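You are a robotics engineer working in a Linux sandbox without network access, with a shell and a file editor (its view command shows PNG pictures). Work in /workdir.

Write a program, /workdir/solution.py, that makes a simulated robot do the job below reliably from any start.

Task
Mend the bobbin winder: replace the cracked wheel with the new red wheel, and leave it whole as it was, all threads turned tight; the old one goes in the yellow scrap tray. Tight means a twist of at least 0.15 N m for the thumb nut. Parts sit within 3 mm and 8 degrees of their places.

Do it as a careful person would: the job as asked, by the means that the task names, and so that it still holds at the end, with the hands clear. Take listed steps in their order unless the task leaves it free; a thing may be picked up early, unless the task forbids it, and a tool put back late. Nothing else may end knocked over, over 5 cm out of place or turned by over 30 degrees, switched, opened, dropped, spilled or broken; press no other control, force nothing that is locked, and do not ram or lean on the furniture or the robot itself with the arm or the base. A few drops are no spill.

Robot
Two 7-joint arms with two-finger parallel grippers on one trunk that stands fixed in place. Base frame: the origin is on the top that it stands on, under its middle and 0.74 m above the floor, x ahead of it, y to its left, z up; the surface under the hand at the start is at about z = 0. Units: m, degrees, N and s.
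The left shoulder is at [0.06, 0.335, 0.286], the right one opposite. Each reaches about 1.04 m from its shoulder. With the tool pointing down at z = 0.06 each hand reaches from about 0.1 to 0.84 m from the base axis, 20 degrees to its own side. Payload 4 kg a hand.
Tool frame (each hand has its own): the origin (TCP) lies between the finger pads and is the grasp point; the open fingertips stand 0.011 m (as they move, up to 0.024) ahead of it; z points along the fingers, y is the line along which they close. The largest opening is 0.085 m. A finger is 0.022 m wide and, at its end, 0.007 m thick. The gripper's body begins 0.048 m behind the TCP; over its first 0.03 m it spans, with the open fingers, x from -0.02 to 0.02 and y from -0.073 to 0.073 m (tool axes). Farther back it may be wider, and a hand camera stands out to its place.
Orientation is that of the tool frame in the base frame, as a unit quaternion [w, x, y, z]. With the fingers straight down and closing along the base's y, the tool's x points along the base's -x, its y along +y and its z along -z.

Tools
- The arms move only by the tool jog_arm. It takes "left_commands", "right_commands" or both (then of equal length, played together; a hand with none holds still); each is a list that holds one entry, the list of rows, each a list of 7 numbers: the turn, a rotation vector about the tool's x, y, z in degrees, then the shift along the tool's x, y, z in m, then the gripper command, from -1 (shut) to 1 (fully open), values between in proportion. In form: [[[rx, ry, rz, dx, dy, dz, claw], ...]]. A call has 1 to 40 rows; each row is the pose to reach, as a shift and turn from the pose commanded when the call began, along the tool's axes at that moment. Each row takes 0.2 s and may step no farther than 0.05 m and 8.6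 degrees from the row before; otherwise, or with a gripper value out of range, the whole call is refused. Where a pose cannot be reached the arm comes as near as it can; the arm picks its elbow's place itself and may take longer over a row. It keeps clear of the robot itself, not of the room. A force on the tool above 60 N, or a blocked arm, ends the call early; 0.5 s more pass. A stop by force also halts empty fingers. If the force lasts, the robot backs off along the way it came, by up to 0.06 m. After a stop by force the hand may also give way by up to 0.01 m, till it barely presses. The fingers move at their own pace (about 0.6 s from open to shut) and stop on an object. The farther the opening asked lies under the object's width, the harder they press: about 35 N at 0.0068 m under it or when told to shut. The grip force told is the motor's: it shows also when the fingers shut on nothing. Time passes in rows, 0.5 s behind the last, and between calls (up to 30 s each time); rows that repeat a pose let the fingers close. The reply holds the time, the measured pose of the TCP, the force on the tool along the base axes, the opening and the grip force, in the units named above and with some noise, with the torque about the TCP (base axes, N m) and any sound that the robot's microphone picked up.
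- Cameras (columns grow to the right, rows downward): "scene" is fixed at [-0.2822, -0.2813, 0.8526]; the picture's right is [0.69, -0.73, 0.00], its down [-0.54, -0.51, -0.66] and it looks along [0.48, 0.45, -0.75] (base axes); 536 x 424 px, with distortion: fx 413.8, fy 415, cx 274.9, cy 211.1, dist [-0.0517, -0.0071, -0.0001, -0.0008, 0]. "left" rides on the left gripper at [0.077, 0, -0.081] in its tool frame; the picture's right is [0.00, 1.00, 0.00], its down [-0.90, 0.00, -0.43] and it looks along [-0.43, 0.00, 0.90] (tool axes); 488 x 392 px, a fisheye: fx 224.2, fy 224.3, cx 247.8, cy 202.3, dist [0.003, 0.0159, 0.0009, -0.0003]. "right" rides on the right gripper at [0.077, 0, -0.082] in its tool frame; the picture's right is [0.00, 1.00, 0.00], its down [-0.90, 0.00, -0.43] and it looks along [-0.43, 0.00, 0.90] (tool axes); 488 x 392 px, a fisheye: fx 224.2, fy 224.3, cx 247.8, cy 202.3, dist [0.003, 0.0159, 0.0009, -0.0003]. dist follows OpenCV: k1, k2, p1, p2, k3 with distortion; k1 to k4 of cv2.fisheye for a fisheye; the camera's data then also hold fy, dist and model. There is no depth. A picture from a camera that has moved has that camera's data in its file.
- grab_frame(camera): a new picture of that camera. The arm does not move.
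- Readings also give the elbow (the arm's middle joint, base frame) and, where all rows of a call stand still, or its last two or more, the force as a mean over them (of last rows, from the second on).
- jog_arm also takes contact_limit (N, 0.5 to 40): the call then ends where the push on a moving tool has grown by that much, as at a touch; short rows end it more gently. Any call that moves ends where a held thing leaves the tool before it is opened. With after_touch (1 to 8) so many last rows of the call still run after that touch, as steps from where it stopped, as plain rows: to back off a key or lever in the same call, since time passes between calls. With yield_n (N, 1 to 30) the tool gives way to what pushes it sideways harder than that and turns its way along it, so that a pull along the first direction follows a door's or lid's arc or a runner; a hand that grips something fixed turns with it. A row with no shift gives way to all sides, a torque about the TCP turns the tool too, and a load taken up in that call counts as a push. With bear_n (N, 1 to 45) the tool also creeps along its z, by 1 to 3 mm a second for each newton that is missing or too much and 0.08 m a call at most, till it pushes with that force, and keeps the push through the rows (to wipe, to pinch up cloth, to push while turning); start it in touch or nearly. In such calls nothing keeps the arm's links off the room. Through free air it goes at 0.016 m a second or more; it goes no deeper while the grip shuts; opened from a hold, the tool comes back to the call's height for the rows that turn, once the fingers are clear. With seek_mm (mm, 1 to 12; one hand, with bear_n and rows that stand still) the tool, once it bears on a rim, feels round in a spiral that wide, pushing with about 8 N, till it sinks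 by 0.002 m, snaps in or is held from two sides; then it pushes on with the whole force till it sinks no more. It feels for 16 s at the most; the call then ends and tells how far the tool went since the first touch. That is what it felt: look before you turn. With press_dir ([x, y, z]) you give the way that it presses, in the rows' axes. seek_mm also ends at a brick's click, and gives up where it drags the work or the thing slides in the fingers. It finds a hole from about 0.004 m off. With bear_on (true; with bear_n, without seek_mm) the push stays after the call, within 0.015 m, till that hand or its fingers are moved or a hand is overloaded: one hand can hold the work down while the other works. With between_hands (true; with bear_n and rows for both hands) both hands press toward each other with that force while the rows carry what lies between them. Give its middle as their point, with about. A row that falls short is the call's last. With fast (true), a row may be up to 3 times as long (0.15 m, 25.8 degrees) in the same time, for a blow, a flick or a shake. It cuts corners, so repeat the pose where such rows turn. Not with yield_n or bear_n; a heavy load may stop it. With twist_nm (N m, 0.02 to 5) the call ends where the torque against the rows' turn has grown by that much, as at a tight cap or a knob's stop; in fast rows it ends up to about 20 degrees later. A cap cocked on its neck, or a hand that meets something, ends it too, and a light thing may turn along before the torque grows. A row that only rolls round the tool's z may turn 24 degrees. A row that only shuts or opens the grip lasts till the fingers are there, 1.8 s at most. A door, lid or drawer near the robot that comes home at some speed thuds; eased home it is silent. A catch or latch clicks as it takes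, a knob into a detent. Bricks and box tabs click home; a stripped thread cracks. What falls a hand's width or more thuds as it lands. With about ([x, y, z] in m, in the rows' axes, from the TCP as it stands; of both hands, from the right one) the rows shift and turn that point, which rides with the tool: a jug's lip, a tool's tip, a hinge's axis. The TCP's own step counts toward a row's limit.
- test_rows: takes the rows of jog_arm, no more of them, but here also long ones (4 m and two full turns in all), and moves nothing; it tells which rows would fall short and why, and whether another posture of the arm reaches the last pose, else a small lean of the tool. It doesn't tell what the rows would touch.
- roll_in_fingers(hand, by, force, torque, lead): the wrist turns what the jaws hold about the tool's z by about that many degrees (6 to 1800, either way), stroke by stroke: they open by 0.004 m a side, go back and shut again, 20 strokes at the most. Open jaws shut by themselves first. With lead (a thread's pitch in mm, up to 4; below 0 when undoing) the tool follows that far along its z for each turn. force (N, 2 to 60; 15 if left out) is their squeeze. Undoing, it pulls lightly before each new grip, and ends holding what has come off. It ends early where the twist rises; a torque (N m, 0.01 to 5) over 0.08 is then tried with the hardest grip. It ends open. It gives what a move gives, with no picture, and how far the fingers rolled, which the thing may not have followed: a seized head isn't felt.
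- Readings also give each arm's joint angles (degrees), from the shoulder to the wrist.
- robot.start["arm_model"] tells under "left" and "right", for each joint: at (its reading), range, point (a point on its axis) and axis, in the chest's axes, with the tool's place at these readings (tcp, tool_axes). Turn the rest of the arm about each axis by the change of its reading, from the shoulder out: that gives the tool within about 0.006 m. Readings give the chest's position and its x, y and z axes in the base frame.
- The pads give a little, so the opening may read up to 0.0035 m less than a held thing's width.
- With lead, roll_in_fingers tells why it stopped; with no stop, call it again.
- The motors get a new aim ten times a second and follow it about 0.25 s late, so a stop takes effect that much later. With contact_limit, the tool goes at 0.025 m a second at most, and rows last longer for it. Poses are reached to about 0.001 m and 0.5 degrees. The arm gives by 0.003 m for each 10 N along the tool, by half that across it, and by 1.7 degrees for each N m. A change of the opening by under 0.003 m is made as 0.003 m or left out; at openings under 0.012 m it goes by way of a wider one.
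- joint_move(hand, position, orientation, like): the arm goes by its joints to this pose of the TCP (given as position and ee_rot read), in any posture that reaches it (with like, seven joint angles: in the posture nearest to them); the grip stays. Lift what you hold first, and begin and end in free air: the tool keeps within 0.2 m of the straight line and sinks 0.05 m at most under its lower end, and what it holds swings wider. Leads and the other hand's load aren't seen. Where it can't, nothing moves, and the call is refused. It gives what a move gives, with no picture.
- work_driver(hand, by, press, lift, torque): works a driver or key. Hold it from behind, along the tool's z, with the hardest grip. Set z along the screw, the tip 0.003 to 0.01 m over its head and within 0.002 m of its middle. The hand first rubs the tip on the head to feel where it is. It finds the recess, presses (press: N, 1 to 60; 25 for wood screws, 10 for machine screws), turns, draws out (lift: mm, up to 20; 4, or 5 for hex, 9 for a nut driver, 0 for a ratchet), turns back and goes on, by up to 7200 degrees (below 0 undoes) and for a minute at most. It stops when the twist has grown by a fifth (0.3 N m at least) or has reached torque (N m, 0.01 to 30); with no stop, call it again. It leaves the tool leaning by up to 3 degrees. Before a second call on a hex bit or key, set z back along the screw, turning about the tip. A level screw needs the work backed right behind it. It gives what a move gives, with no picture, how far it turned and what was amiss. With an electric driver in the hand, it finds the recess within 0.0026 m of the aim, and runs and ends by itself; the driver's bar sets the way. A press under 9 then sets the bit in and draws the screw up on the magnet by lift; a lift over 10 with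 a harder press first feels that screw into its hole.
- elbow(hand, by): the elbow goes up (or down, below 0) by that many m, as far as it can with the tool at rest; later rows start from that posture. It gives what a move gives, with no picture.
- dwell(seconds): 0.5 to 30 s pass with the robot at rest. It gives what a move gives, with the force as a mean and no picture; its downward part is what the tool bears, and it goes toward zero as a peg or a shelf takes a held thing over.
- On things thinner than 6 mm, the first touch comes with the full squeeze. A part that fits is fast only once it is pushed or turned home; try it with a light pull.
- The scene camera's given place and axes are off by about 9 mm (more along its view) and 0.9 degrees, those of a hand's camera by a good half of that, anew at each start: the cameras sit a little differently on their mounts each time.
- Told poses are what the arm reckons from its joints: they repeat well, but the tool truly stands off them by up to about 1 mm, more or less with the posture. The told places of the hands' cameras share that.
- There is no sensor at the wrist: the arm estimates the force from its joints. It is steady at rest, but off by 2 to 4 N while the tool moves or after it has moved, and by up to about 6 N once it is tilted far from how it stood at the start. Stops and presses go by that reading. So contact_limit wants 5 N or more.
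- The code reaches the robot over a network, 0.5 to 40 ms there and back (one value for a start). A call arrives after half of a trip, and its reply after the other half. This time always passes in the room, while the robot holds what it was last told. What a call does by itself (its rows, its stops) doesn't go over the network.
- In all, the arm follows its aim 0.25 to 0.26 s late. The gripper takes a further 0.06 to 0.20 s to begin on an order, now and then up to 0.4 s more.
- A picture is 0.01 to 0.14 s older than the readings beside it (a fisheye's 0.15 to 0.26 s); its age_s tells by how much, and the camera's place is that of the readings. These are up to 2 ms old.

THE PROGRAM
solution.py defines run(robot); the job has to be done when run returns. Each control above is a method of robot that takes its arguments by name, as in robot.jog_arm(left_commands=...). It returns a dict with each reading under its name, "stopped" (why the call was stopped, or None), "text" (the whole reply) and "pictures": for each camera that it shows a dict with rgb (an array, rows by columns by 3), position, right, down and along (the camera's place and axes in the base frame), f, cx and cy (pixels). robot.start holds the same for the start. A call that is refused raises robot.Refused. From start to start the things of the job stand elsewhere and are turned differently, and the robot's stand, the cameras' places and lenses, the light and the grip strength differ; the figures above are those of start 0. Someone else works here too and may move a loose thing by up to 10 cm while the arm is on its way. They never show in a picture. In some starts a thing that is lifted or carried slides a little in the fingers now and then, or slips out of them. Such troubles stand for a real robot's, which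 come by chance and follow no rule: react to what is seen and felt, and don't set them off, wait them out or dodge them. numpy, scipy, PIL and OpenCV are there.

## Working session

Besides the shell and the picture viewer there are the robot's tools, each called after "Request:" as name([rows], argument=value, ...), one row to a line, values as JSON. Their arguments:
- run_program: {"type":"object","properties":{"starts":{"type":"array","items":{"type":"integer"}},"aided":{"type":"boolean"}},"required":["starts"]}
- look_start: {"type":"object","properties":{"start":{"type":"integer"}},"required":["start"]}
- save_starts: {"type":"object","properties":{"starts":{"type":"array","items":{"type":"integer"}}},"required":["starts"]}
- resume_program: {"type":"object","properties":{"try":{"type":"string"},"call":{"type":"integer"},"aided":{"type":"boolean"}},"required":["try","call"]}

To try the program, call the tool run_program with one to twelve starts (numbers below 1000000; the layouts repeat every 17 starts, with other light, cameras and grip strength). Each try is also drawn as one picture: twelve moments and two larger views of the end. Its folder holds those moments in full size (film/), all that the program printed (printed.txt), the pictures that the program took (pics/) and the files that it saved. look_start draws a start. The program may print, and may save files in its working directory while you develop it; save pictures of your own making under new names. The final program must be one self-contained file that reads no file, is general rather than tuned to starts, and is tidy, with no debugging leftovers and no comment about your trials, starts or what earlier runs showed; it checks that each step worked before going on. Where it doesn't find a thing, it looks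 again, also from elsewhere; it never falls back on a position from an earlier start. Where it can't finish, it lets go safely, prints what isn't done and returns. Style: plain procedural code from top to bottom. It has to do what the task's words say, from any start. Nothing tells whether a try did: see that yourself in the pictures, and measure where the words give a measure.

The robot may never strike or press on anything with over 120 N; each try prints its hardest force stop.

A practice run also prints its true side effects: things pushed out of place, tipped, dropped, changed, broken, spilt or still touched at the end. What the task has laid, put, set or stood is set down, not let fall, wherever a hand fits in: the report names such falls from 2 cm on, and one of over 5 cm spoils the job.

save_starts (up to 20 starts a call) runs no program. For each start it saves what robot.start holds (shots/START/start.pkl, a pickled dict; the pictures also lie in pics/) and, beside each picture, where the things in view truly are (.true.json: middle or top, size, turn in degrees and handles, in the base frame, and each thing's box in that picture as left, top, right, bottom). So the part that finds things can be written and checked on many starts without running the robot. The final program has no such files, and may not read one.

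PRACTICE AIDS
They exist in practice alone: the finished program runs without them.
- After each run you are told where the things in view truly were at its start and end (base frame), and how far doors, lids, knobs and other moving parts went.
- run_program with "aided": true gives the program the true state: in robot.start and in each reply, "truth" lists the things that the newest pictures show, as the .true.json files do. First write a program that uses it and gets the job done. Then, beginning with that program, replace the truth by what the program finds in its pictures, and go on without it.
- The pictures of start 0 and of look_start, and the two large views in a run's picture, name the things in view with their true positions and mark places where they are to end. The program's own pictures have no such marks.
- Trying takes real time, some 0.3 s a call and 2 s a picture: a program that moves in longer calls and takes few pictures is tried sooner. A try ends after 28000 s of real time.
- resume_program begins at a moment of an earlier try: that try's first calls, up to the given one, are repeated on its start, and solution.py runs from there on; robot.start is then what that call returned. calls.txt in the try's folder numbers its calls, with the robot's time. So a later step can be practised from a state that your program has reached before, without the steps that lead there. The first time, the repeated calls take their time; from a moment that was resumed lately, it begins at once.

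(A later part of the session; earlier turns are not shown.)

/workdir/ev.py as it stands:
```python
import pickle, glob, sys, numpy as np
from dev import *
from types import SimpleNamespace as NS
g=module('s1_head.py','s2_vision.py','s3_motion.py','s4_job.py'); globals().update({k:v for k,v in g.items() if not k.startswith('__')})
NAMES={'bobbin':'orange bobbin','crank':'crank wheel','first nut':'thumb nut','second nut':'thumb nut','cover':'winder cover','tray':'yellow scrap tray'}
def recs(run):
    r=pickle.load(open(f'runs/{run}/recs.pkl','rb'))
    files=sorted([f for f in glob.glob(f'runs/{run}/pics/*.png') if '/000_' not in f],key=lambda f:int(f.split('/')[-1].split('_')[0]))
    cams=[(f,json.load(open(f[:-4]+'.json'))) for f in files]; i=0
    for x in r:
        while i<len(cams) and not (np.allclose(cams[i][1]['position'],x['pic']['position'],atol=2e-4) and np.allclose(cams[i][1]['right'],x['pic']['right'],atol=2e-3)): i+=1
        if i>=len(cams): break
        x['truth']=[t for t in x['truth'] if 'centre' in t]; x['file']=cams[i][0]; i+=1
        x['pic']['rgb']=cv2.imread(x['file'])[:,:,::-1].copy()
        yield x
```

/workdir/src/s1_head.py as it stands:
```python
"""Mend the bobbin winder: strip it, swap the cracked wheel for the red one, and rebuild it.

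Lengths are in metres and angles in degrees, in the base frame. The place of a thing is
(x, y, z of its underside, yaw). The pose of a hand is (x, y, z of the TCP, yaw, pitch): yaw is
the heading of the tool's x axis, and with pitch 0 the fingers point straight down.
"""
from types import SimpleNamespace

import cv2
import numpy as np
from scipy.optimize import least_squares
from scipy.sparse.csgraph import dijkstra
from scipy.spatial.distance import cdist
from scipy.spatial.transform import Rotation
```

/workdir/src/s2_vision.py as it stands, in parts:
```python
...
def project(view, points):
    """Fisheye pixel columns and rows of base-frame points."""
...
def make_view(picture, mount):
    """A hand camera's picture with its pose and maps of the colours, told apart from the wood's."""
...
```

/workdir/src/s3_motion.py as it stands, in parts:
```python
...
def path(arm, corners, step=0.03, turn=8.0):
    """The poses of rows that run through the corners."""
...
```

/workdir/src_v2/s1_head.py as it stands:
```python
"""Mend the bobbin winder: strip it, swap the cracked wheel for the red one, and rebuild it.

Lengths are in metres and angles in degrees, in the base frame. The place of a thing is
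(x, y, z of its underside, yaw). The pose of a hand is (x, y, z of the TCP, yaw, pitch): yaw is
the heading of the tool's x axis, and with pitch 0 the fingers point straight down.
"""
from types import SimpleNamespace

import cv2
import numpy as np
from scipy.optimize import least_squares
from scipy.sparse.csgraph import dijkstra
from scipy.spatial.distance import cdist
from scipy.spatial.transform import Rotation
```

Request:
run_program(starts=[34,35,36,38,39,40,42,44,45,47,49,50], aided=true)

```text
start 34: the program ran to its end; ended at 329 s after 185 calls; force stops 0; side effects: winder bobbin is still touched; picture: runs/014_start34/film.png
truly, at the start (base frame, m): drive wheel middle [0.185, 0.188, 0.034], turned -90.0 degrees; winding spindle middle [0.185, 0.116, 0.035], turned -90.0 degrees; red wheel middle [0.1, 0.186, 0.006], turned -117.0 degrees; winder cover middle [0.185, 0.159, 0.039], turned -90.0 degrees; crank wheel middle [0.185, 0.188, 0.06], turned -90.0 degrees; orange bobbin middle [0.185, 0.116, 0.05], turned -90.0 degrees; thumb nut middle [0.185, 0.249, 0.05], turned -90.0 degrees; thumb nut middle [0.185, 0.069, 0.05], turned -90.0 degrees; cracked wheel middle [0.185, 0.143, 0.02], turned -90.0 degrees; winder scrap top [0.145, -0.15, 0.004], turned -90.0 degrees; leaflet middle [0.5, 0.103, 0.133], turned -87.0 degrees; yellow scrap tray middle [0.145, -0.15, 0.013], turned -90.0 degrees
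truly, at the end (base frame, m): drive wheel middle [0.185, 0.188, 0.034], turned -90.0 degrees; winding spindle middle [0.185, 0.116, 0.035], turned -90.0 degrees; red wheel middle [0.036, 0.158, 0.006], turned 138.0 degrees; winder cover middle [0.185, 0.159, 0.039], turned -90.0 degrees; crank wheel middle [0.292, 0.326, 0.016], turned -15.0 degrees; orange bobbin middle [0.375, 0.041, 0.35], turned -130.0 degrees; thumb nut middle [0.202, 0.339, 0.007], turned 37.0 degrees; thumb nut middle [0.185, 0.069, 0.05], turned -90.0 degrees; cracked wheel middle [0.185, 0.143, 0.02], turned -90.0 degrees; winder scrap top [0.145, -0.15, 0.004], turned -90.0 degrees; leaflet middle [0.5, 0.103, 0.133], turned -87.0 degrees
..X
While clearing the hands: the right hand did not get where it was sent
The winder is mended and the cracked wheel is in the tray.

start 35: the program ran to its end; ended at 1759 s after 954 calls; force stops 0; side effects: winder crank on the floor; picture: runs/014_start35/film.png
truly, at the start (base frame, m): drive wheel middle [0.21, -0.231, 0.034], turned -45.0 degrees; winding spindle middle [0.261, -0.282, 0.035], turned -45.0 degrees; red wheel middle [0.001, -0.168, 0.006], turned -28.0 degrees; winder cover middle [0.23, -0.252, 0.039], turned -45.0 degrees; crank wheel middle [0.21, -0.231, 0.06], turned -45.0 degrees; orange bobbin middle [0.261, -0.282, 0.05], turned -45.0 degrees; thumb nut middle [0.167, -0.188, 0.05], turned -45.0 degrees; thumb nut middle [0.294, -0.315, 0.05], turned -45.0 degrees; cracked wheel middle [0.242, -0.263, 0.02], turned -45.0 degrees; winder scrap top [0.421, -0.499, 0.004], turned -45.0 degrees; leaflet middle [0.413, -0.079, 0.133], turned -33.0 degrees; yellow scrap tray middle [0.421,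 -0.499, 0.013], turned -45.0 degrees
truly, at the end (base frame, m): drive wheel middle [0.21, -0.231, 0.034], turned -45.0 degrees; winding spindle middle [0.261, -0.282, 0.035], turned -45.0 degrees; red wheel middle [0.35, -0.237, 0.006], turned 3.0 degrees; winder cover middle [0.23, -0.252, 0.039], turned -45.0 degrees; crank wheel middle [0.153, -0.576, -0.724], turned -122.0 degrees; orange bobbin middle [0.028, -0.271, 0.01], turned 65.0 degrees; thumb nut middle [0.245, -0.145, 0.007], turned -56.0 degrees; thumb nut middle [0.294, -0.315, 0.05], turned -41.0 degrees; cracked wheel middle [0.242, -0.263, 0.02], turned -45.0 degrees; winder scrap top [0.421, -0.499, 0.004], turned -45.0 degrees; leaflet middle [0.409, -0.072, 0.133], turned -37.0 degrees; yellow scrap tray middle [0.421, -0.499, 0.013], turned -45.0 degrees
..f.XX...f
The winder is mended and the cracked wheel is in the tray.

start 36: the program ran to its end; ended at 1414 s after 816 calls; force stops 0; side effects: none; picture: runs/014_start36/film.png
truly, at the start (base frame, m): drive wheel middle [0.21, -0.231, 0.034], turned -45.0 degrees; red wheel middle [0.073, -0.126, 0.006], turned 15.0 degrees; winder cover middle [0.23, -0.252, 0.039], turned -45.0 degrees; crank wheel middle [0.21, -0.231, 0.06], turned -45.0 degrees; orange bobbin middle [0.261, -0.282, 0.05], turned -45.0 degrees; thumb nut middle [0.167, -0.188, 0.05], turned -45.0 degrees; thumb nut middle [0.294, -0.315, 0.05], turned -45.0 degrees; cracked wheel middle [0.242, -0.263, 0.02], turned -45.0 degrees; winder scrap top [0.367, -0.378, 0.004], turned 32.0 degrees; leaflet middle [0.371, -0.116, 0.133], turned -45.0 degrees; yellow scrap tray middle [0.367, -0.378, 0.013], turned 32.0 degrees
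truly, at the end (base frame, m): drive wheel middle [0.21, -0.231, 0.034], turned -45.0 degrees; winding spindle middle [0.261, -0.282, 0.035], turned -45.0 degrees; red wheel middle [0.021, -0.192, 0.006], turned 102.0 degrees; winder cover middle [0.23, -0.252, 0.039], turned -45.0 degrees; crank wheel middle [0.141, -0.103, 0.016], turned -16.0 degrees; orange bobbin middle [0.08, -0.192, 0.006], turned 93.0 degrees; thumb nut middle [0.062, -0.252, 0.007], turned -64.0 degrees; thumb nut middle [0.294, -0.315, 0.05], turned -45.0 degrees; cracked wheel middle [0.242, -0.263, 0.02], turned -45.0 degrees; winder scrap top [0.367, -0.378, 0.004], turned 32.0 degrees; leaflet middle [0.371, -0.116, 0.133], turned -45.0 degrees; yellow scrap tray middle [0.367, -0.378, 0.013], turned 32.0 degrees
..X...f...
While clearing the hands: the left hand did not get where it was sent
The winder is mended and the cracked wheel is in the tray.

start 38: the program ran to its end; ended at 210 s after 106 calls; force stops 0; side effects: winder nut0 is still touched; picture: runs/014_start38/film.png
truly, at the start (base frame, m): drive wheel middle [0.21, -0.231, 0.034], turned -45.0 degrees; red wheel middle [0.302, -0.199, 0.006], turned -90.0 degrees; winder cover middle [0.23, -0.252, 0.039], turned -45.0 degrees; crank wheel middle [0.21, -0.231, 0.06], turned -45.0 degrees; orange bobbin middle [0.261, -0.282, 0.05], turned -45.0 degrees; thumb nut middle [0.167, -0.188, 0.05], turned -45.0 degrees; thumb nut middle [0.294, -0.315, 0.05], turned -45.0 degrees; cracked wheel middle [0.242, -0.263, 0.02], turned -45.0 degrees; winder scrap top [0.205, -0.373, 0.004], turned -129.0 degrees; leaflet middle [0.456, -0.109, 0.133], turned -46.0 degrees; yellow scrap tray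 middle [0.205, -0.373, 0.013], turned -129.0 degrees
truly, at the end (base frame, m): drive wheel middle [0.21, -0.231, 0.034], turned -45.0 degrees; winding spindle middle [0.26, -0.282, 0.035], turned -45.0 degrees; red wheel middle [0.302, -0.199, 0.006], turned -90.0 degrees; winder cover middle [0.23, -0.252, 0.039], turned -45.0 degrees; crank wheel middle [0.246, -0.132, 0.016], turned -15.0 degrees; orange bobbin middle [0.35, -0.253, 0.006], turned -105.0 degrees; thumb nut middle [0.17, -0.102, 0.043], turned -77.0 degrees; thumb nut middle [0.294, -0.315, 0.05], turned -45.0 degrees; cracked wheel middle [0.242, -0.263, 0.02], turned -45.0 degrees; winder scrap top [0.205, -0.373, 0.004], turned -129.0 degrees; yellow scrap tray middle [0.205, -0.373, 0.013], turned -129.0 degrees; leaflet middle [0.456, -0.109, 0.133], turned -46.0 degrees
step(job, *arguments)
  File "solution.py", line 1547, in _cycles
    persist(job, _drop, (name, mode, rng))
    ~~~~~~~^^^^^^^^^^^^^^^^^^^^^^^^^^^^^^^
  File "solution.py", line 1491, in persist
    try: _persist(job, step, arguments)
         ~~~~~~~~^^^^^^^^^^^^^^^^^^^^^^
  File "solution.py", line 1379, in persist
    return step(job, *arguments)
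  File "solution.py", line 1520, in _drop
    corners = find_route(job, arm, raised(poses[0], thing.engages + PIN_GAP), arm.width, 300)
                                          ~~~~~^^^
IndexError: index 0 is out of bounds for axis 0 with size 0

start 39: the program ran to its end; ended at 340 s after 206 calls; force stops 0; side effects: winder crank is still touched; picture: runs/014_start39/film.png
truly, at the start (base frame, m): drive wheel middle [0.21, -0.231, 0.034], turned -45.0 degrees; red wheel middle [0.061, -0.168, 0.006], turned 33.0 degrees; winder cover middle [0.231, -0.252, 0.039], turned -45.0 degrees; crank wheel middle [0.21, -0.231, 0.06], turned -45.0 degrees; orange bobbin middle [0.261, -0.282, 0.05], turned -45.0 degrees; thumb nut middle [0.167, -0.188, 0.05], turned -45.0 degrees; thumb nut middle [0.294, -0.315, 0.05], turned -45.0 degrees; cracked wheel middle [0.242, -0.263, 0.02], turned -45.0 degrees; winder scrap top [0.386, -0.348, 0.004], turned 81.0 degrees; leaflet middle [0.414, -0.051, 0.133], turned -41.0 degrees; yellow scrap tray middle [0.386, -0.348, 0.013], turned 81.0 degrees
truly, at the end (base frame, m): drive wheel middle [0.21, -0.231, 0.034], turned -45.0 degrees; winding spindle middle [0.261, -0.282, 0.035], turned -45.0 degrees; red wheel middle [0.186, -0.043, 0.006], turned 154.0 degrees; winder cover middle [0.231, -0.252, 0.039], turned -45.0 degrees; crank wheel middle [0.105, -0.197, 0.116], turned -34.0 degrees; orange bobbin middle [0.185, -0.358, 0.006], turned -45.0 degrees; thumb nut middle [0.035, -0.118, 0.007], turned -61.0 degrees; thumb nut middle [0.294, -0.315, 0.05], turned -45.0 degrees; cracked wheel middle [0.242, -0.263, 0.02], turned -45.0 degrees; winder scrap top [0.386, -0.348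, 0.004], turned 81.0 degrees; leaflet middle [0.414, -0.051, 0.133], turned -41.0 degrees; yellow scrap tray middle [0.386, -0.348, 0.013], turned 81.0 degrees
XX
While clearing the hands: the left hand did not get where it was sent
While clearing the hands: the left hand did not get where it was sent
The winder is mended and the cracked wheel is in the tray.

start 40: the program ran to its end; ended at 1213 s after 650 calls; force stops 0; side effects: winder wheel is still touched; winder leaflet is still touched; winder leaflet does not stay where it was left; picture: runs/014_start40/film.png
truly, at the start (base frame, m): drive wheel middle [0.21, -0.231, 0.034], turned -45.0 degrees; red wheel middle [0.263, -0.176, 0.006], turned -139.0 degrees; winder cover middle [0.23, -0.252, 0.039], turned -45.0 degrees; crank wheel middle [0.21, -0.231, 0.06], turned -45.0 degrees; orange bobbin middle [0.261, -0.282, 0.05], turned -45.0 degrees; thumb nut middle [0.167, -0.188, 0.05], turned -45.0 degrees; thumb nut middle [0.294, -0.315, 0.05], turned -45.0 degrees; cracked wheel middle [0.242, -0.263, 0.02], turned -45.0 degrees; winder scrap top [0.421, -0.499, 0.004], turned -45.0 degrees; leaflet middle [0.352, -0.044, 0.133], turned -48.0 degrees; yellow scrap tray middle [0.421, -0.499, 0.013], turned -45.0 degrees
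truly, at the end (base frame, m): drive wheel middle [0.21, -0.231, 0.034], turned -45.0 degrees; red wheel middle [-0.01, -0.245, 0.065], turned -147.0 degrees; winder cover middle [0.23, -0.252, 0.039], turned -45.0 degrees; crank wheel middle [0.195, -0.111, 0.016], turned -58.0 degrees; orange bobbin middle [-0.037, -0.225, 0.01], turned 157.0 degrees; thumb nut middle [0.215, -0.341, 0.007], turned 81.0 degrees; thumb nut middle [0.294, -0.315, 0.05], turned -45.0 degrees; cracked wheel middle [0.242, -0.263, 0.02], turned -45.0 degrees; winder scrap top [0.421, -0.499, 0.004], turned -45.0 degrees; leaflet middle [0.062, -0.109, 0.365], turned -81.0 degrees; yellow scrap tray middle [0.421, -0.499, 0.013], turned -45.0 degrees
..fX..X
While clearing the hands: the left hand did not get where it was sent
While clearing the hands: the left hand did not get where it was sent
The winder is mended and the cracked wheel is in the tray.

start 42: the program ran to its end; ended at 836 s after 468 calls; force stops 0; side effects: none; picture: runs/014_start42/film.png
truly, at the start (base frame, m): drive wheel middle [0.21, -0.231, 0.034], turned -45.0 degrees; winding spindle middle [0.261, -0.282, 0.035], turned -45.0 degrees; red wheel middle [0.146, -0.084, 0.006], turned -178.0 degrees; winder cover middle [0.23, -0.252, 0.039], turned -45.0 degrees; crank wheel middle [0.21, -0.231, 0.06], turned -45.0 degrees; orange bobbin middle [0.261, -0.282, 0.05], turned -45.0 degrees; thumb nut middle [0.167, -0.188, 0.05], turned -45.0 degrees; thumb nut middle [0.294, -0.315, 0.05], turned -45.0 degrees; cracked wheel middle [0.242, -0.263, 0.02], turned -45.0 degrees; winder scrap top [0.421, -0.499, 0.004], turned -45.0 degrees; leaflet middle [0.447, -0.082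, 0.133], turned -36.0 degrees; yellow scrap tray middle [0.421, -0.499, 0.013], turned -45.0 degrees
truly, at the end (base frame, m): drive wheel middle [0.21, -0.231, 0.034], turned -45.0 degrees; winding spindle middle [0.261, -0.282, 0.035], turned -45.0 degrees; red wheel middle [0.201, -0.356, 0.006], turned 164.0 degrees; winder cover middle [0.23, -0.252, 0.039], turned -45.0 degrees; crank wheel middle [0.275, -0.162, 0.016], turned -15.0 degrees; orange bobbin middle [0.336, -0.237, 0.006], turned -180.0 degrees; thumb nut middle [0.2, -0.1, 0.007], turned -83.0 degrees; thumb nut middle [0.294, -0.315, 0.05], turned -45.0 degrees; cracked wheel middle [0.242, -0.263, 0.02], turned -45.0 degrees; winder scrap top [0.421, -0.499, 0.004], turned -45.0 degrees; leaflet middle [0.447, -0.082, 0.133], turned -36.0 degrees; yellow scrap tray middle [0.421, -0.499, 0.013], turned -45.0 degrees
f..ff.ff..
While clearing the hands: the left hand did not get where it was sent
The winder is mended and the cracked wheel is in the tray.

start 44: the program ran to its end; ended at 659 s after 375 calls; force stops 0; side effects: winder nut0 is still touched; picture: runs/014_start44/film.png
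truly, at the start (base frame, m): drive wheel middle [0.185, 0.088, 0.034], turned -90.0 degrees; winding spindle middle [0.185, 0.016, 0.035], turned -90.0 degrees; red wheel middle [0.029, 0.205, 0.006], turned -111.0 degrees; winder cover middle [0.185, 0.059, 0.039], turned -90.0 degrees; crank wheel middle [0.185, 0.088, 0.06], turned -90.0 degrees; orange bobbin middle [0.185, 0.016, 0.05], turned -90.0 degrees; thumb nut middle [0.185, 0.149, 0.05], turned -90.0 degrees; thumb nut middle [0.185, -0.031, 0.05], turned -90.0 degrees; cracked wheel middle [0.185, 0.043, 0.02], turned -90.0 degrees; winder scrap top [0.233, -0.113, 0.004], turned 50.0 degrees; leaflet middle [0.477, -0.052, 0.133], turned -97.0 degrees; yellow scrap tray middle [0.233, -0.113, 0.013], turned 50.0 degrees
truly, at the end (base frame, m): 
step(job, *arguments)
  File "solution.py", line 1547, in _cycles
    persist(job, _drop, (name, mode, rng))
    ~~~~~~~^^^^^^^^^^^^^^^^^^^^^^^^^^^^^^^
  File "solution.py", line 1491, in persist
    try: _persist(job, step, arguments)
         ~~~~~~~~^^^^^^^^^^^^^^^^^^^^^^
  File "solution.py", line 1379, in persist
    return step(job, *arguments)
  File "solution.py", line 1520, in _drop
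    corners = find_route(job, arm, raised(poses[0], thing.engages + PIN_GAP), arm.width, 300)
                                          ~~~~~^^^
IndexError: index 0 is out of bounds for axis 0 with size 0

start 45: the program ran to its end; ended at 839 s after 574 calls; force stops 0; side effects: winder nut0 is still touched; picture: runs/014_start45/film.png
truly, at the start (base frame, m): drive wheel middle [0.21, -0.231, 0.034], turned -45.0 degrees; red wheel middle [0.172, -0.412, 0.006], turned 58.0 degrees; winder cover middle [0.23, -0.252, 0.039], turned -45.0 degrees; crank wheel middle [0.21, -0.231, 0.06], turned -45.0 degrees; orange bobbin middle [0.261, -0.282, 0.05], turned -45.0 degrees; thumb nut middle [0.167, -0.188, 0.05], turned -45.0 degrees; thumb nut middle [0.294, -0.315, 0.05], turned -45.0 degrees; cracked wheel middle [0.242, -0.263, 0.02], turned -45.0 degrees; winder scrap top [0.421, -0.499, 0.004], turned -45.0 degrees; leaflet middle [0.328, -0.098, 0.133], turned -36.0 degrees; yellow scrap tray middle [0.421, -0.499, 0.013], turned -45.0 degrees
truly, at the end (base frame, m): drive wheel middle [0.21, -0.231, 0.034], turned -45.0 degrees; winding spindle middle [0.26, -0.282, 0.036], turned -45.0 degrees; red wheel middle [0.172, -0.412, 0.006], turned 58.0 degrees; winder cover middle [0.23, -0.252, 0.039], turned -45.0 degrees; crank wheel middle [0.154, -0.298, 0.016], turned 28.0 degrees; orange bobbin middle [0.186, -0.342, 0.006], turned -159.0 degrees; thumb nut middle [0.007, -0.116, 0.042], turned 7.0 degrees; thumb nut middle [0.294, -0.315, 0.05], turned -45.0 degrees; cracked wheel middle [0.242, -0.263, 0.02], turned -45.0 degrees; winder scrap top [0.421, -0.499, 0.004], turned -45.0 degrees; leaflet middle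 [0.323, -0.104, 0.133], turned -35.0 degrees; yellow scrap tray middle [0.421, -0.499, 0.013], turned -45.0 degrees
step(job, *arguments)
  File "solution.py", line 1547, in _cycles
    persist(job, _drop, (name, mode, rng))
    ~~~~~~~^^^^^^^^^^^^^^^^^^^^^^^^^^^^^^^
  File "solution.py", line 1491, in persist
    try: _persist(job, step, arguments)
         ~~~~~~~~^^^^^^^^^^^^^^^^^^^^^^
  File "solution.py", line 1379, in persist
    return step(job, *arguments)
  File "solution.py", line 1520, in _drop
    corners = find_route(job, arm, raised(poses[0], thing.engages + PIN_GAP), arm.width, 300)
                                          ~~~~~^^^
IndexError: index 0 is out of bounds for axis 0 with size 0

start 47: the program ran to its end; ended at 202 s after 97 calls; force stops 0; side effects: winder nut0 is still touched; picture: runs/014_start47/film.png
truly, at the start (base frame, m): drive wheel middle [0.21, -0.231, 0.034], turned -45.0 degrees; red wheel middle [0.157, -0.094, 0.006], turned 34.0 degrees; winder cover middle [0.231, -0.252, 0.039], turned -45.0 degrees; crank wheel middle [0.21, -0.231, 0.06], turned -45.0 degrees; orange bobbin middle [0.261, -0.282, 0.05], turned -45.0 degrees; thumb nut middle [0.167, -0.188, 0.05], turned -45.0 degrees; thumb nut middle [0.294, -0.315, 0.05], turned -45.0 degrees; cracked wheel middle [0.242, -0.263, 0.02], turned -45.0 degrees; winder scrap top [0.421, -0.499, 0.004], turned -45.0 degrees; leaflet middle [0.493, -0.141, 0.133], turned -60.0 degrees; yellow scrap tray middle [0.421, -0.499, 0.013], turned -45.0 degrees
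truly, at the end (base frame, m): drive wheel middle [0.21, -0.231, 0.034], turned -45.0 degrees; winding spindle middle [0.261, -0.282, 0.035], turned -45.0 degrees; red wheel middle [0.157, -0.094, 0.006], turned 34.0 degrees; winder cover middle [0.231, -0.252, 0.039], turned -45.0 degrees; crank wheel middle [0.066, -0.177, 0.016], turned -60.0 degrees; orange bobbin middle [0.186, -0.356, 0.006], turned -45.0 degrees; thumb nut middle [0.097, -0.116, 0.043], turned -122.0 degrees; thumb nut middle [0.294, -0.315, 0.05], turned -45.0 degrees; cracked wheel middle [0.242, -0.263, 0.02], turned -45.0 degrees; winder scrap top [0.421, -0.499, 0.004], turned -45.0 degrees; leaflet middle [0.493, -0.141, 0.133], turned -60.0 degrees; yellow scrap tray middle [0.421, -0.499, 0.013], turned -45.0 degrees
step(job, *arguments)
  File "solution.py", line 1547, in _cycles
    persist(job, _drop, (name, mode, rng))
    ~~~~~~~^^^^^^^^^^^^^^^^^^^^^^^^^^^^^^^
  File "solution.py", line 1491, in persist
    try: _persist(job, step, arguments)
         ~~~~~~~~^^^^^^^^^^^^^^^^^^^^^^
  File "solution.py", line 1379, in persist
    return step(job, *arguments)
  File "solution.py", line 1520, in _drop
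    corners = find_route(job, arm, raised(poses[0], thing.engages + PIN_GAP), arm.width, 300)
                                          ~~~~~^^^
IndexError: index 0 is out of bounds for axis 0 with size 0

start 49: the program ran to its end; ended at 1167 s after 685 calls; force stops 0; side effects: none; picture: runs/014_start49/film.png
truly, at the start (base frame, m): drive wheel middle [0.21, -0.231, 0.034], turned -45.0 degrees; red wheel middle [0.08, -0.096, 0.006], turned -12.0 degrees; winder cover middle [0.23, -0.252, 0.039], turned -45.0 degrees; crank wheel middle [0.21, -0.231, 0.06], turned -45.0 degrees; orange bobbin middle [0.261, -0.282, 0.05], turned -45.0 degrees; thumb nut middle [0.167, -0.188, 0.05], turned -45.0 degrees; thumb nut middle [0.294, -0.315, 0.05], turned -45.0 degrees; cracked wheel middle [0.242, -0.263, 0.02], turned -45.0 degrees; winder scrap top [0.284, -0.416, 0.004], turned -63.0 degrees; leaflet middle [0.451, -0.039, 0.133], turned -34.0 degrees; yellow scrap tray middle [0.284, -0.416, 0.013], turned -63.0 degrees
truly, at the end (base frame, m): 
..ffff.X.f
The winder is mended and the cracked wheel is in the tray.

start 50: the program ran to its end; ended at 287 s after 130 calls; force stops 0; side effects: winder nut0 is still touched; picture: runs/014_start50/film.png
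truly, at the start (base frame, m): drive wheel middle [0.21, -0.231, 0.034], turned -45.0 degrees; winding spindle middle [0.261, -0.282, 0.035], turned -45.0 degrees; red wheel middle [0.065, -0.193, 0.006], turned 80.0 degrees; winder cover middle [0.231, -0.252, 0.039], turned -45.0 degrees; crank wheel middle [0.21, -0.231, 0.06], turned -45.0 degrees; orange bobbin middle [0.261, -0.282, 0.05], turned -45.0 degrees; thumb nut middle [0.167, -0.188, 0.05], turned -45.0 degrees; thumb nut middle [0.294, -0.315, 0.05], turned -45.0 degrees; cracked wheel middle [0.242, -0.263, 0.02], turned -45.0 degrees; winder scrap top [0.311, -0.409, 0.004], turned -171.0 degrees; leaflet middle [0.349, -0.142, 0.133], turned -45.0 degrees; yellow scrap tray middle [0.311, -0.409, 0.013], turned -171.0 degrees
truly, at the end (base frame, m): drive wheel middle [0.21, -0.231, 0.034], turned -45.0 degrees; winding spindle middle [0.261, -0.282, 0.035], turned -45.0 degrees; red wheel middle [0.065, -0.193, 0.006], turned 80.0 degrees; winder cover middle [0.231, -0.252, 0.039], turned -45.0 degrees; crank wheel middle [0.139, -0.293, 0.016], turned 106.0 degrees; orange bobbin middle [0.215, -0.345, 0.006], turned 3.0 degrees; thumb nut middle [0.109, -0.148, 0.043], turned -78.0 degrees; thumb nut middle [0.294, -0.315, 0.05], turned -45.0 degrees; cracked wheel middle [0.242, -0.263, 0.02], turned -45.0 degrees; winder scrap top [0.311, -0.409, 0.004], turned -171.0 degrees; leaflet middle [0.349, -0.142, 0.133], turned -45.0 degrees; yellow scrap tray middle [0.311, -0.409, 0.013], turned -171.0 degrees
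step(job, *arguments)
  File "solution.py", line 1547, in _cycles
    persist(job, _drop, (name, mode, rng))
    ~~~~~~~^^^^^^^^^^^^^^^^^^^^^^^^^^^^^^^
  File "solution.py", line 1491, in persist
    try: _persist(job, step, arguments)
         ~~~~~~~~^^^^^^^^^^^^^^^^^^^^^^
  File "solution.py", line 1379, in persist
    return step(job, *arguments)
  File "solution.py", line 1520, in _drop
    corners = find_route(job, arm, raised(poses[0], thing.engages + PIN_GAP), arm.width, 300)
                                          ~~~~~^^^
IndexError: index 0 is out of bounds for axis 0 with size 0
```

```bash
cd /workdir; for r in runs/014_*; do echo "-- $r"; grep -a 'DROPPED\|RESULT\|search_all' $r/log.txt | awk '/DROPPED/{d=$0; getline n; print substr(d,1,7), $3,$4,$5; sub(/.*search_all/,"   ",n); print n; next} /RESULT/{sub(/.*RESULT/,"     =>"); print}' | sed -E "s/np\.float64\(([^)]*)\)/\1/g; s/cpu.*//; s/TRUE \[[^]]*\] //; s/yaw [-0-9.]* //" | cut -c1-130 | paste - - - | sed -E 's/\t */ /g; s/\(.[a-z ]*., /(/' | cut -c1-220; done
```

```text
-- runs/014_start34
 211.9  crank tilt [0.275, (0, [0.2548, 0.3438, 0.0, -16.3], 0.33, 'z[0.0, 0.032] tilt 0 d=[-1.2, -1.2]')  => crank tilt setbacks 0 took 30 z[0.0, 0.032] tilt 0 d=[-1.2, -1.2]
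 257.1  red wheel tilt (0, [0.0457, 0.2253, 0.0, 0.0], 0.63, 'z[0.0, 0.012] tilt 0 d=[-1.3, -1.7]')  => red wheel tilt setbacks 0 took 40 z[0.0, 0.012] tilt 0 d=[-0.9, 0.9]
     => bobbin tilt STUCK the right hand did not get where it was sent  
-- runs/014_start35
 205.1  red wheel route (0, [0.2379, -0.2361, 0.0431, 0.0], 0.66, 'z[0.043, 0.055] tilt 0 d=[-0.1, 0.9]')  => red wheel route setbacks 0 took 66 z[0.0, 0.012] tilt 0 d=[-0.4, -0.0]
 281.2  bobbin route [0.2962, (0, [0.3131, -0.2361, 0.0, 0.0], 0.42, 'z[0.0, 0.012] tilt 0 d=[-0.9, 1.9]')  => bobbin route setbacks 0 took 52 z[0.0, 0.012] tilt 0 d=[-0.1, -0.4]
 346.3  first nut tilt (0, [0.0127, -0.2572, 0.0, 0.0], 0.46, 'z[0.0, 0.015] tilt 0 d=[0.7, 0.8]')  => first nut tilt setbacks 1 took 88 z[0.0, 0.015] tilt 180 d=[-0.4, 1.2]
 446.4  red wheel route (0, [0.2231, -0.3224, 0.0, 0.0], 0.66, 'z[0.0, 0.012] tilt 0 d=[0.1, 0.6]')  => red wheel route setbacks 0 took 31 z[0.0, 0.012] tilt 0 d=[0.4, 0.3]
 492.3  bobbin tilt [0.0193, (0, [0.1399, -0.1657, 0.0, 0.0], 0.15, 'z[-0.003, 0.022] tilt 90 d=[119.9, 90.3]')  => bobbin tilt STUCK the bobbin was not between the fingers
 909.8  crank tilt [0.005, (45, [0.1388, -0.2196, 0.0305, 45.2], 0.18, 'z[-0.74, -0.708] tilt 0 d=[-14.2, 356.4]')  => crank tilt STUCK the left hand did not get where it was sent
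1255.8  red wheel route (0, [0.2193, -0.3013, 0.0034, 0.0], 0.43, 'z[-0.002, 0.033] tilt 41 d=[-0.7, 0.7]')  => red wheel route setbacks 0 took 70 z[0.0, 0.012] tilt 0 d=[-0.1, 0.1]
1517.1  first nut route (0, [0.231, -0.1536, 0.0, 0.0], 0.46, 'z[0.0, 0.015] tilt 0 d=[0.0, 0.4]')  => first nut route setbacks 0 took 36 z[0.0, 0.015] tilt 0 d=[0.1, 0.2]
1571.6  red wheel tilt (90, [0.089, -0.1902, 0.0, 113.2], 0.25, 'z[-0.006, 0.04] tilt 90 d=[-0.0, 0.8]')  => red wheel tilt setbacks 1 took 94 z[0.0, 0.012] tilt 0 d=[0.2, 0.2]
1719.7  first nut tilt (0, [0.0634, -0.1046, 0.0, 0.0], 0.41, 'z[0.0, 0.015] tilt 180 d=[0.4, -0.6]')  => first nut tilt setbacks 0 took 33 z[0.0, 0.015] tilt 180 d=[-0.2, -1.3]
-- runs/014_start36
 212.6  red wheel tilt (0, [0.0044, -0.2627, 0.0, 0.0], 0.58, 'z[0.0, 0.012] tilt 0 d=[0.4, 0.3]')  => red wheel tilt setbacks 0 took 50 z[0.0, 0.012] tilt 0 d=[-0.1, -0.6]
 275.3  bobbin tilt [0.0952, (0, [0.104, -0.2387, 0.0, 0.0], 0.42, 'z[0.0, 0.012] tilt 0 d=[1.0, -0.7]')  => bobbin tilt setbacks 0 took 67 z[0.0, 0.012] tilt 0 d=[-0.4, -0.2]
 359.2  first nut tilt (0, [0.0072, -0.1178, 0.0, 0.0], 0.33, 'z[-0.003, 0.029] tilt 90 d=[-17.8, 116.2]')  => first nut tilt STUCK the first nut was not between the fingers
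 657.2  red wheel route (0, [0.1106, -0.1863, 0.0022, 0.0], 0.55, 'z[0.0, 0.012] tilt 0 d=[0.6, -0.3]')  => red wheel route setbacks 0 took 64 z[0.0, 0.012] tilt 0 d=[-1.0, 0.0]
 735.2  red wheel route (0, [0.2241, -0.2587, 0.0433, 0.0], 0.6, 'z[0.043, 0.055] tilt 0 d=[0.1, 0.3]')  => red wheel route setbacks 0 took 62 z[0.0, 0.012] tilt 0 d=[-0.6, 0.6]
 808.8  red wheel route (0, [0.0665, -0.2113, 0.0002, 0.0], 0.57, 'z[0.0, 0.012] tilt 0 d=[0.5, -0.3]')  => red wheel route setbacks 0 took 69 z[0.0, 0.012] tilt 0 d=[-0.3, 1.2]
 891.6  red wheel route (0, [0.147, -0.2574, 0.0004, 0.0], 0.59, 'z[0.0, 0.012] tilt 180 d=[1.0, -0.4]')  => red wheel route setbacks 0 took 37 z[0.0, 0.012] tilt 180 d=[0.6, 0.3]
 980.5  bobbin tilt [0.0955, (0, [0.105, -0.1626, 0.0, 0.0], 0.35, 'z[0.0, 0.012] tilt 0 d=[-0.0, -0.6]')  => bobbin tilt setbacks 0 took 48 z[0.0, 0.012] tilt 0 d=[0.2, 0.3]
1039.6  crank route [0.1834, (95, [0.1561, -0.1733, 0.006, 134.1], -0.1, 'z[0.0, 0.032] tilt 0 d=[62.1, -162.3]')  => crank route setbacks 4 took 243 z[0.0, 0.032] tilt 0 d=[-0.5, 0.7]
1294.7  red wheel tilt (0, [0.0257, -0.2187, 0.0, 0.0], 0.28, 'z[-0.006, 0.04] tilt 126 d=[0.7, -0.7]')  => red wheel tilt setbacks 2 took 114 z[0.0, 0.012] tilt 0 d=[-0.6, 0.3]
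-- runs/014_start38
-- runs/014_start39
 212.9  red wheel tilt (0, [0.0326, -0.2444, 0.0, 0.0], 0.62, 'z[0.0, 0.012] tilt 0 d=[-0.4, -0.4]')  => red wheel tilt STUCK the left hand did not get where it was sent
 285.0  crank tilt [0.0802, (0, [0.1079, -0.2563, 0.0, 22.6], 0.33, 'z[0.0, 0.032] tilt 0 d=[0.9, -0.3]')  => crank tilt STUCK the left hand did not get where it was sent
-- runs/014_start40
 206.0  red wheel route (0, [0.2695, -0.2776, 0.0447, 0.0], 0.42, 'z[0.038, 0.079] tilt 41 d=[1.5, -0.6]')  => red wheel route setbacks 1 took 94 z[0.0, 0.012] tilt 0 d=[0.9, -0.0]
 313.8  red wheel tilt (0, [-0.0091, -0.1191, 0.0, 0.0], 0.6, 'z[0.0, 0.012] tilt 0 d=[-0.1, -1.1]')  => red wheel tilt setbacks 0 took 33 z[0.0, 0.012] tilt 0 d=[-0.1, -0.6]
 366.7  bobbin tilt [-0.0102, (0, [0.0305, -0.2732, 0.0, 0.0], 0.42, 'z[0.0, 0.012] tilt 180 d=[0.5, -0.2]')  => bobbin tilt setbacks 0 took 64 z[0.0, 0.012] tilt 180 d=[0.4, 0.2]
 451.1  bobbin tilt [-0.0091, (0, [0.0938, -0.2087, 0.0076, 0.0], 0.17, 'z[-0.004, 0.024] tilt 90 d=[123.8, 34.3]')  => bobbin tilt STUCK the bobbin was not between the fingers
 888.3  first nut tilt (0, [-0.0209, -0.2687, 0.0, 0.0], 0.46, 'z[0.0, 0.015] tilt 0 d=[1.1, -1.7]')  => first nut tilt setbacks 1 took 61 z[0.0, 0.015] tilt 0 d=[0.1, -0.5]
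 960.5  crank route [0.2169, (144, [0.2831, -0.1822, 0.0, -122.6], 0.31, 'z[-0.022, 0.039] tilt 144 d=[6.1, 4.8]')  => crank route setbacks 4 took 193 z[0.0, 0.032] tilt 0 d=[1.1, 0.1]
     => red wheel tilt STUCK the left hand did not get where it was sent  
-- runs/014_start42
 239.5  red wheel tilt (0, [0.3622, -0.3296, 0.0, 0.0], 0.61, 'z[0.0, 0.012] tilt 180 d=[-1.8, 1.4]')  => red wheel tilt setbacks 0 took 48 z[0.0, 0.012] tilt 180 d=[-0.0, 0.0]
 306.1  first nut tilt (0, [0.0695, -0.2386, 0.0, 0.0], 0.39, 'z[0.0, 0.015] tilt 0 d=[-0.5, 0.4]')  => first nut tilt setbacks 0 took 56 z[0.0, 0.015] tilt 0 d=[-0.3, 0.6]
 372.5  bobbin route [0.2607, (0, [0.2852, -0.229, 0.0, 0.0], 0.38, 'z[0.0, 0.012] tilt 0 d=[0.2, -0.0]')  => bobbin route setbacks 0 took 55 z[0.0, 0.012] tilt 0 d=[0.3, 0.2]
 436.4  bobbin route [0.2959, (0, [0.3148, -0.2444, 0.0, 0.0], 0.43, 'z[0.0, 0.012] tilt 180 d=[-1.2, 0.6]')  => bobbin route setbacks 0 took 54 z[0.0, 0.012] tilt 180 d=[19.5, 9.2]
 504.0  red wheel route (0, [0.2159, -0.3224, 0.0001, 0.0], 0.6, 'z[0.0, 0.012] tilt 180 d=[14.9, 33.6]')  => red wheel route setbacks 0 took 30 z[0.0, 0.012] tilt 180 d=[-0.4, -0.1]
 552.3  crank tilt [0.0955, (0, [0.1398, -0.2652, 0.0, 48.5], 0.41, 'z[0.0, 0.032] tilt 0 d=[-136.2, -104.2]')  => crank tilt setbacks 0 took 45 z[0.0, 0.032] tilt 0 d=[15.0, -0.3]
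 610.7  red wheel route (0, [0.2339, -0.3324, 0.0038, 0.0], 0.6, 'z[0.0, 0.012] tilt 180 d=[32.9, 23.6]')  => red wheel route setbacks 0 took 61 z[0.0, 0.012] tilt 180 d=[-0.4, -0.1]
 682.6  bobbin route [0.2903, (0, [0.3168, -0.245, 0.0, 0.0], 0.42, 'z[0.0, 0.012] tilt 180 d=[-0.2, 1.0]')  => bobbin route setbacks 0 took 54 z[0.0, 0.012] tilt 180 d=[-0.3, 0.9]
 747.7  crank route [0.21, (0, [0.2623, -0.164, 0.0, -56.6], 0.41, 'z[0.0, 0.032] tilt 0 d=[0.3, 1.0]')  => crank route setbacks 0 took 33 z[0.0, 0.032] tilt 0 d=[0.1, 1.0]
 790.0  first nut route (0, [0.1911, -0.1236, 0.0, 0.0], 0.41, 'z[0.0, 0.015] tilt 0 d=[-0.9, 0.4]')  => first nut route setbacks 2 took 40 z[0.0, 0.015] tilt 0 d=[0.4, -0.9]
-- runs/014_start44
 205.7  first nut route (0, [0.2311, 0.1847, 0.0, 0.0], 0.32, 'z[0.0, 0.015] tilt 180 d=[1.1, -0.3]')  => first nut route setbacks 0 took 40 z[0.0, 0.015] tilt 180 d=[-0.0, 39.9]
 259.7  red wheel route (0, [0.0886, 0.0584, 0.0, 0.0], 0.65, 'z[0.0, 0.012] tilt 0 d=[59.6, -146.6]')  => red wheel route setbacks 0 took 31 z[0.0, 0.012] tilt 0 d=[66.0, -145.9]
 303.6  first nut tilt (0, [0.2934, 0.2806, 0.0, 0.0], 0.37, 'z[0.0, 0.015] tilt 180 d=[1.4, 1.6]')  => first nut tilt setbacks 0 took 33 z[0.0, 0.015] tilt 180 d=[-76.8, -53.9]
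 347.9  first nut tilt (0, [0.3197, 0.2844, 0.0, 0.0], 0.3, 'z[0.0, 0.015] tilt 180 d=[0.7, 1.4]')  => first nut tilt setbacks 0 took 32 z[0.0, 0.015] tilt 180 d=[0.4, 0.6]
 395.3  crank tilt [0.3502, (0, [0.3732, 0.2162, 0.0, -48.7], 0.35, 'z[0.0, 0.032] tilt 0 d=[1.2, 1.2]')  => crank tilt setbacks 0 took 35 z[0.0, 0.032] tilt 0 d=[0.6, 0.8]
 446.6  bobbin tilt [0.3649, (0, [0.3217, 0.2137, 0.0, 0.0], 0.46, 'z[0.0, 0.012] tilt 180 d=[0.7, 0.7]')  => bobbin tilt setbacks 0 took 41 z[0.0, 0.012] tilt 180 d=[0.7, 1.6]
 499.3  red wheel route (0, [0.0588, 0.0867, 0.0, 0.0], 0.66, 'z[0.0, 0.012] tilt 180 d=[-1.2, 0.7]')  => red wheel route setbacks 0 took 37 z[0.0, 0.012] tilt 180 d=[-0.1, -0.1]
 547.1  red wheel route (0, [0.3142, 0.0047, 0.0, 0.0], 0.63, 'z[0.0, 0.012] tilt 0 d=[1.2, 0.7]')  => red wheel route setbacks 0 took 34 z[0.0, 0.012] tilt 0 d=[1.1, 1.1]
 592.6  bobbin route [0.1583, (0, [0.1186, 0.0878, 0.0, 0.0], 0.48, 'z[0.0, 0.012] tilt 180 d=[-1.4, 0.8]')  => bobbin route setbacks 0 took 56 z[0.0, 0.012] tilt 180 d=[-24.7, 2.0]
-- runs/014_start45
 212.4  bobbin tilt [0.0802, (0, [0.0897, -0.243, 0.0, 0.0], 0.43, 'z[0.0, 0.012] tilt 0 d=[-1.3, 1.0]')  => bobbin tilt setbacks 2 took 193 z[0.0, 0.012] tilt 0 d=[-0.6, -0.1]
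 423.5  crank tilt [0.0651, (0, [0.0898, -0.2478, 0.0, 73.0], 0.37, 'z[0.0, 0.032] tilt 0 d=[-1.2, -0.8]')  => crank tilt STUCK the left hand did not get where it was sent
 794.3  first nut route (0, [0.1018, -0.13, 0.0, 0.0], 0.39, 'z[0.0, 0.015] tilt 180 d=[-1.2, -0.0]')  => first nut route setbacks 0 took 37 z[0.0, 0.015] tilt 180 d=[-97.3, 13.2]
-- runs/014_start47
-- runs/014_start49
 205.2  bobbin route [0.2609, (0, [0.2465, -0.2976, 0.043, 0.0], 0.25, 'z[0.043, 0.055] tilt 0 d=[-0.5, -0.6]')  => bobbin route setbacks 0 took 114 z[0.0, 0.012] tilt 0 d=[0.5, -0.4]
 327.4  bobbin route [0.2391, (0, [0.2121, -0.3306, 0.0, 0.0], 0.37, 'z[0.0, 0.012] tilt 0 d=[0.1, -0.6]')  => bobbin route setbacks 0 took 52 z[0.0, 0.012] tilt 0 d=[-0.1, -0.3]
 393.7  red wheel route (0, [0.2913, -0.2103, 0.0, 0.0], 0.58, 'z[0.0, 0.012] tilt 180 d=[-0.7, -0.3]')  => red wheel route setbacks 0 took 34 z[0.0, 0.012] tilt 180 d=[0.1, -1.0]
 440.0  first nut route (0, [0.0516, -0.1745, 0.0, 0.0], 0.33, 'z[0.0, 0.015] tilt 180 d=[-0.4, 0.5]')  => first nut route setbacks 0 took 36 z[0.0, 0.015] tilt 180 d=[-0.3, -0.6]
 488.9  red wheel route (0, [0.3288, -0.2012, 0.0, 0.0], 0.61, 'z[0.0, 0.012] tilt 180 d=[-1.2, -1.2]')  => red wheel route setbacks 0 took 35 z[0.0, 0.012] tilt 180 d=[-0.1, -0.5]
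 539.2  red wheel tilt (0, [0.4472, -0.2381, 0.0, 0.0], 0.61, 'z[0.0, 0.012] tilt 180 d=[-0.8, -0.1]')  => red wheel tilt setbacks 0 took 29 z[0.0, 0.012] tilt 180 d=[0.1, -0.2]
 578.0  red wheel route (0, [0.3478, -0.2489, 0.0, 0.0], 0.57, 'z[0.0, 0.012] tilt 0 d=[-0.2, -0.9]')  => red wheel route setbacks 1 took 65 z[0.0, 0.012] tilt 0 d=[-0.5, -0.6]
 653.1  first nut route (0, [0.1408, -0.0898, 0.0, 0.0], 0.37, 'z[0.0, 0.015] tilt 180 d=[28.8, 98.2]')  => first nut route STUCK the first nut was not between the fingers
 981.6  bobbin tilt [0.4407, (0, [0.5219, -0.3468, 0.0, 0.0], 0.3, 'z[0.0, 0.012] tilt 0 d=[-2.1, 1.2]')  => bobbin tilt setbacks 0 took 62 z[0.0, 0.012] tilt 0 d=[-0.3, -0.2]
1060.2  red wheel tilt (0, [0.1213, -0.2566, 0.0, 0.0], 0.59, 'z[0.0, 0.012] tilt 180 d=[-0.7, 0.4]')  => red wheel tilt setbacks 1 took 101 z[0.0, 0.012] tilt 180 d=[0.2, 0.5]
-- runs/014_start50
 222.6  bobbin tilt [0.0346, (0, [-0.0278, -0.249, 0.0, 0.0], 0.38, 'z[0.0, 0.012] tilt 0 d=[1.2, 1.0]')  => bobbin tilt setbacks 0 took 55 z[0.0, 0.012] tilt 0 d=[0.3, 1.3]
```

```bash
cd /workdir; cat > t13.py <<'E'
from ev import *
import os
want={}
for run in sorted(os.listdir('runs')):
    if not run.startswith('014') or not os.path.exists(f'runs/{run}/recs.pkl'): continue
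    for x in recs(run):
        v=None
        for t in x['truth']:
            if t.get('old') or t['name'] not in ('orange bobbin','thumb nut','red wheel') or t['centre'][2]>0.02: continue
            k=(t['name'],180 if t['tilt']>170 else 90 if 80<t['tilt']<100 else 0 if t['tilt']<5 else -1)
            d=np.linalg.norm(np.array(x['pic']['position'])-t['centre'])
            ray=(np.array(t['centre'])-x['pic']['position'])/d
            if k[1]<0 or ray@np.array(x['pic']['along'])<0.85: continue
            want.setdefault(k,[]).append((d,run,x['file'],{a:b for a,b in x['pic'].items() if a!='rgb'},t['centre']))
rows=[]
for name in ('orange bobbin','thumb nut','red wheel'):
    row=[]
    for tilt in (0,180,90):
        c=sorted(want.get((name,tilt),[]),key=lambda a:a[0]); seen=set(); n=0
        for d,run,f,pic,cen in c:
            if run in seen and len({a[1] for a in c})>1: continue
            seen.add(run); pic['rgb']=cv2.imread(f)[:,:,::-1].copy()
            v=make_view(pic,np.zeros(6)); cc,r=project(v,np.array([cen])); cc,r=int(cc[0]),int(r[0]); h=int(0.03*224/d)
            im=cv2.resize(cv2.getRectSubPix(pic['rgb'],(2*h,2*h),(cc,r)),(220,220),interpolation=cv2.INTER_CUBIC)
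            cv2.putText(im,f'{tilt} {run[9:]} {d:.2f}',(3,14),0,0.45,(255,255,255),1); row.append(im); n+=1
            if n==2: break
        row+= [np.zeros((220,220,3),np.uint8)]*(2-n)
    rows.append(np.hstack(row))
cv2.imwrite('v/a.png',np.vstack(rows)[:,:,::-1])
E
python3 t13.py
```

```text
(no output)
```

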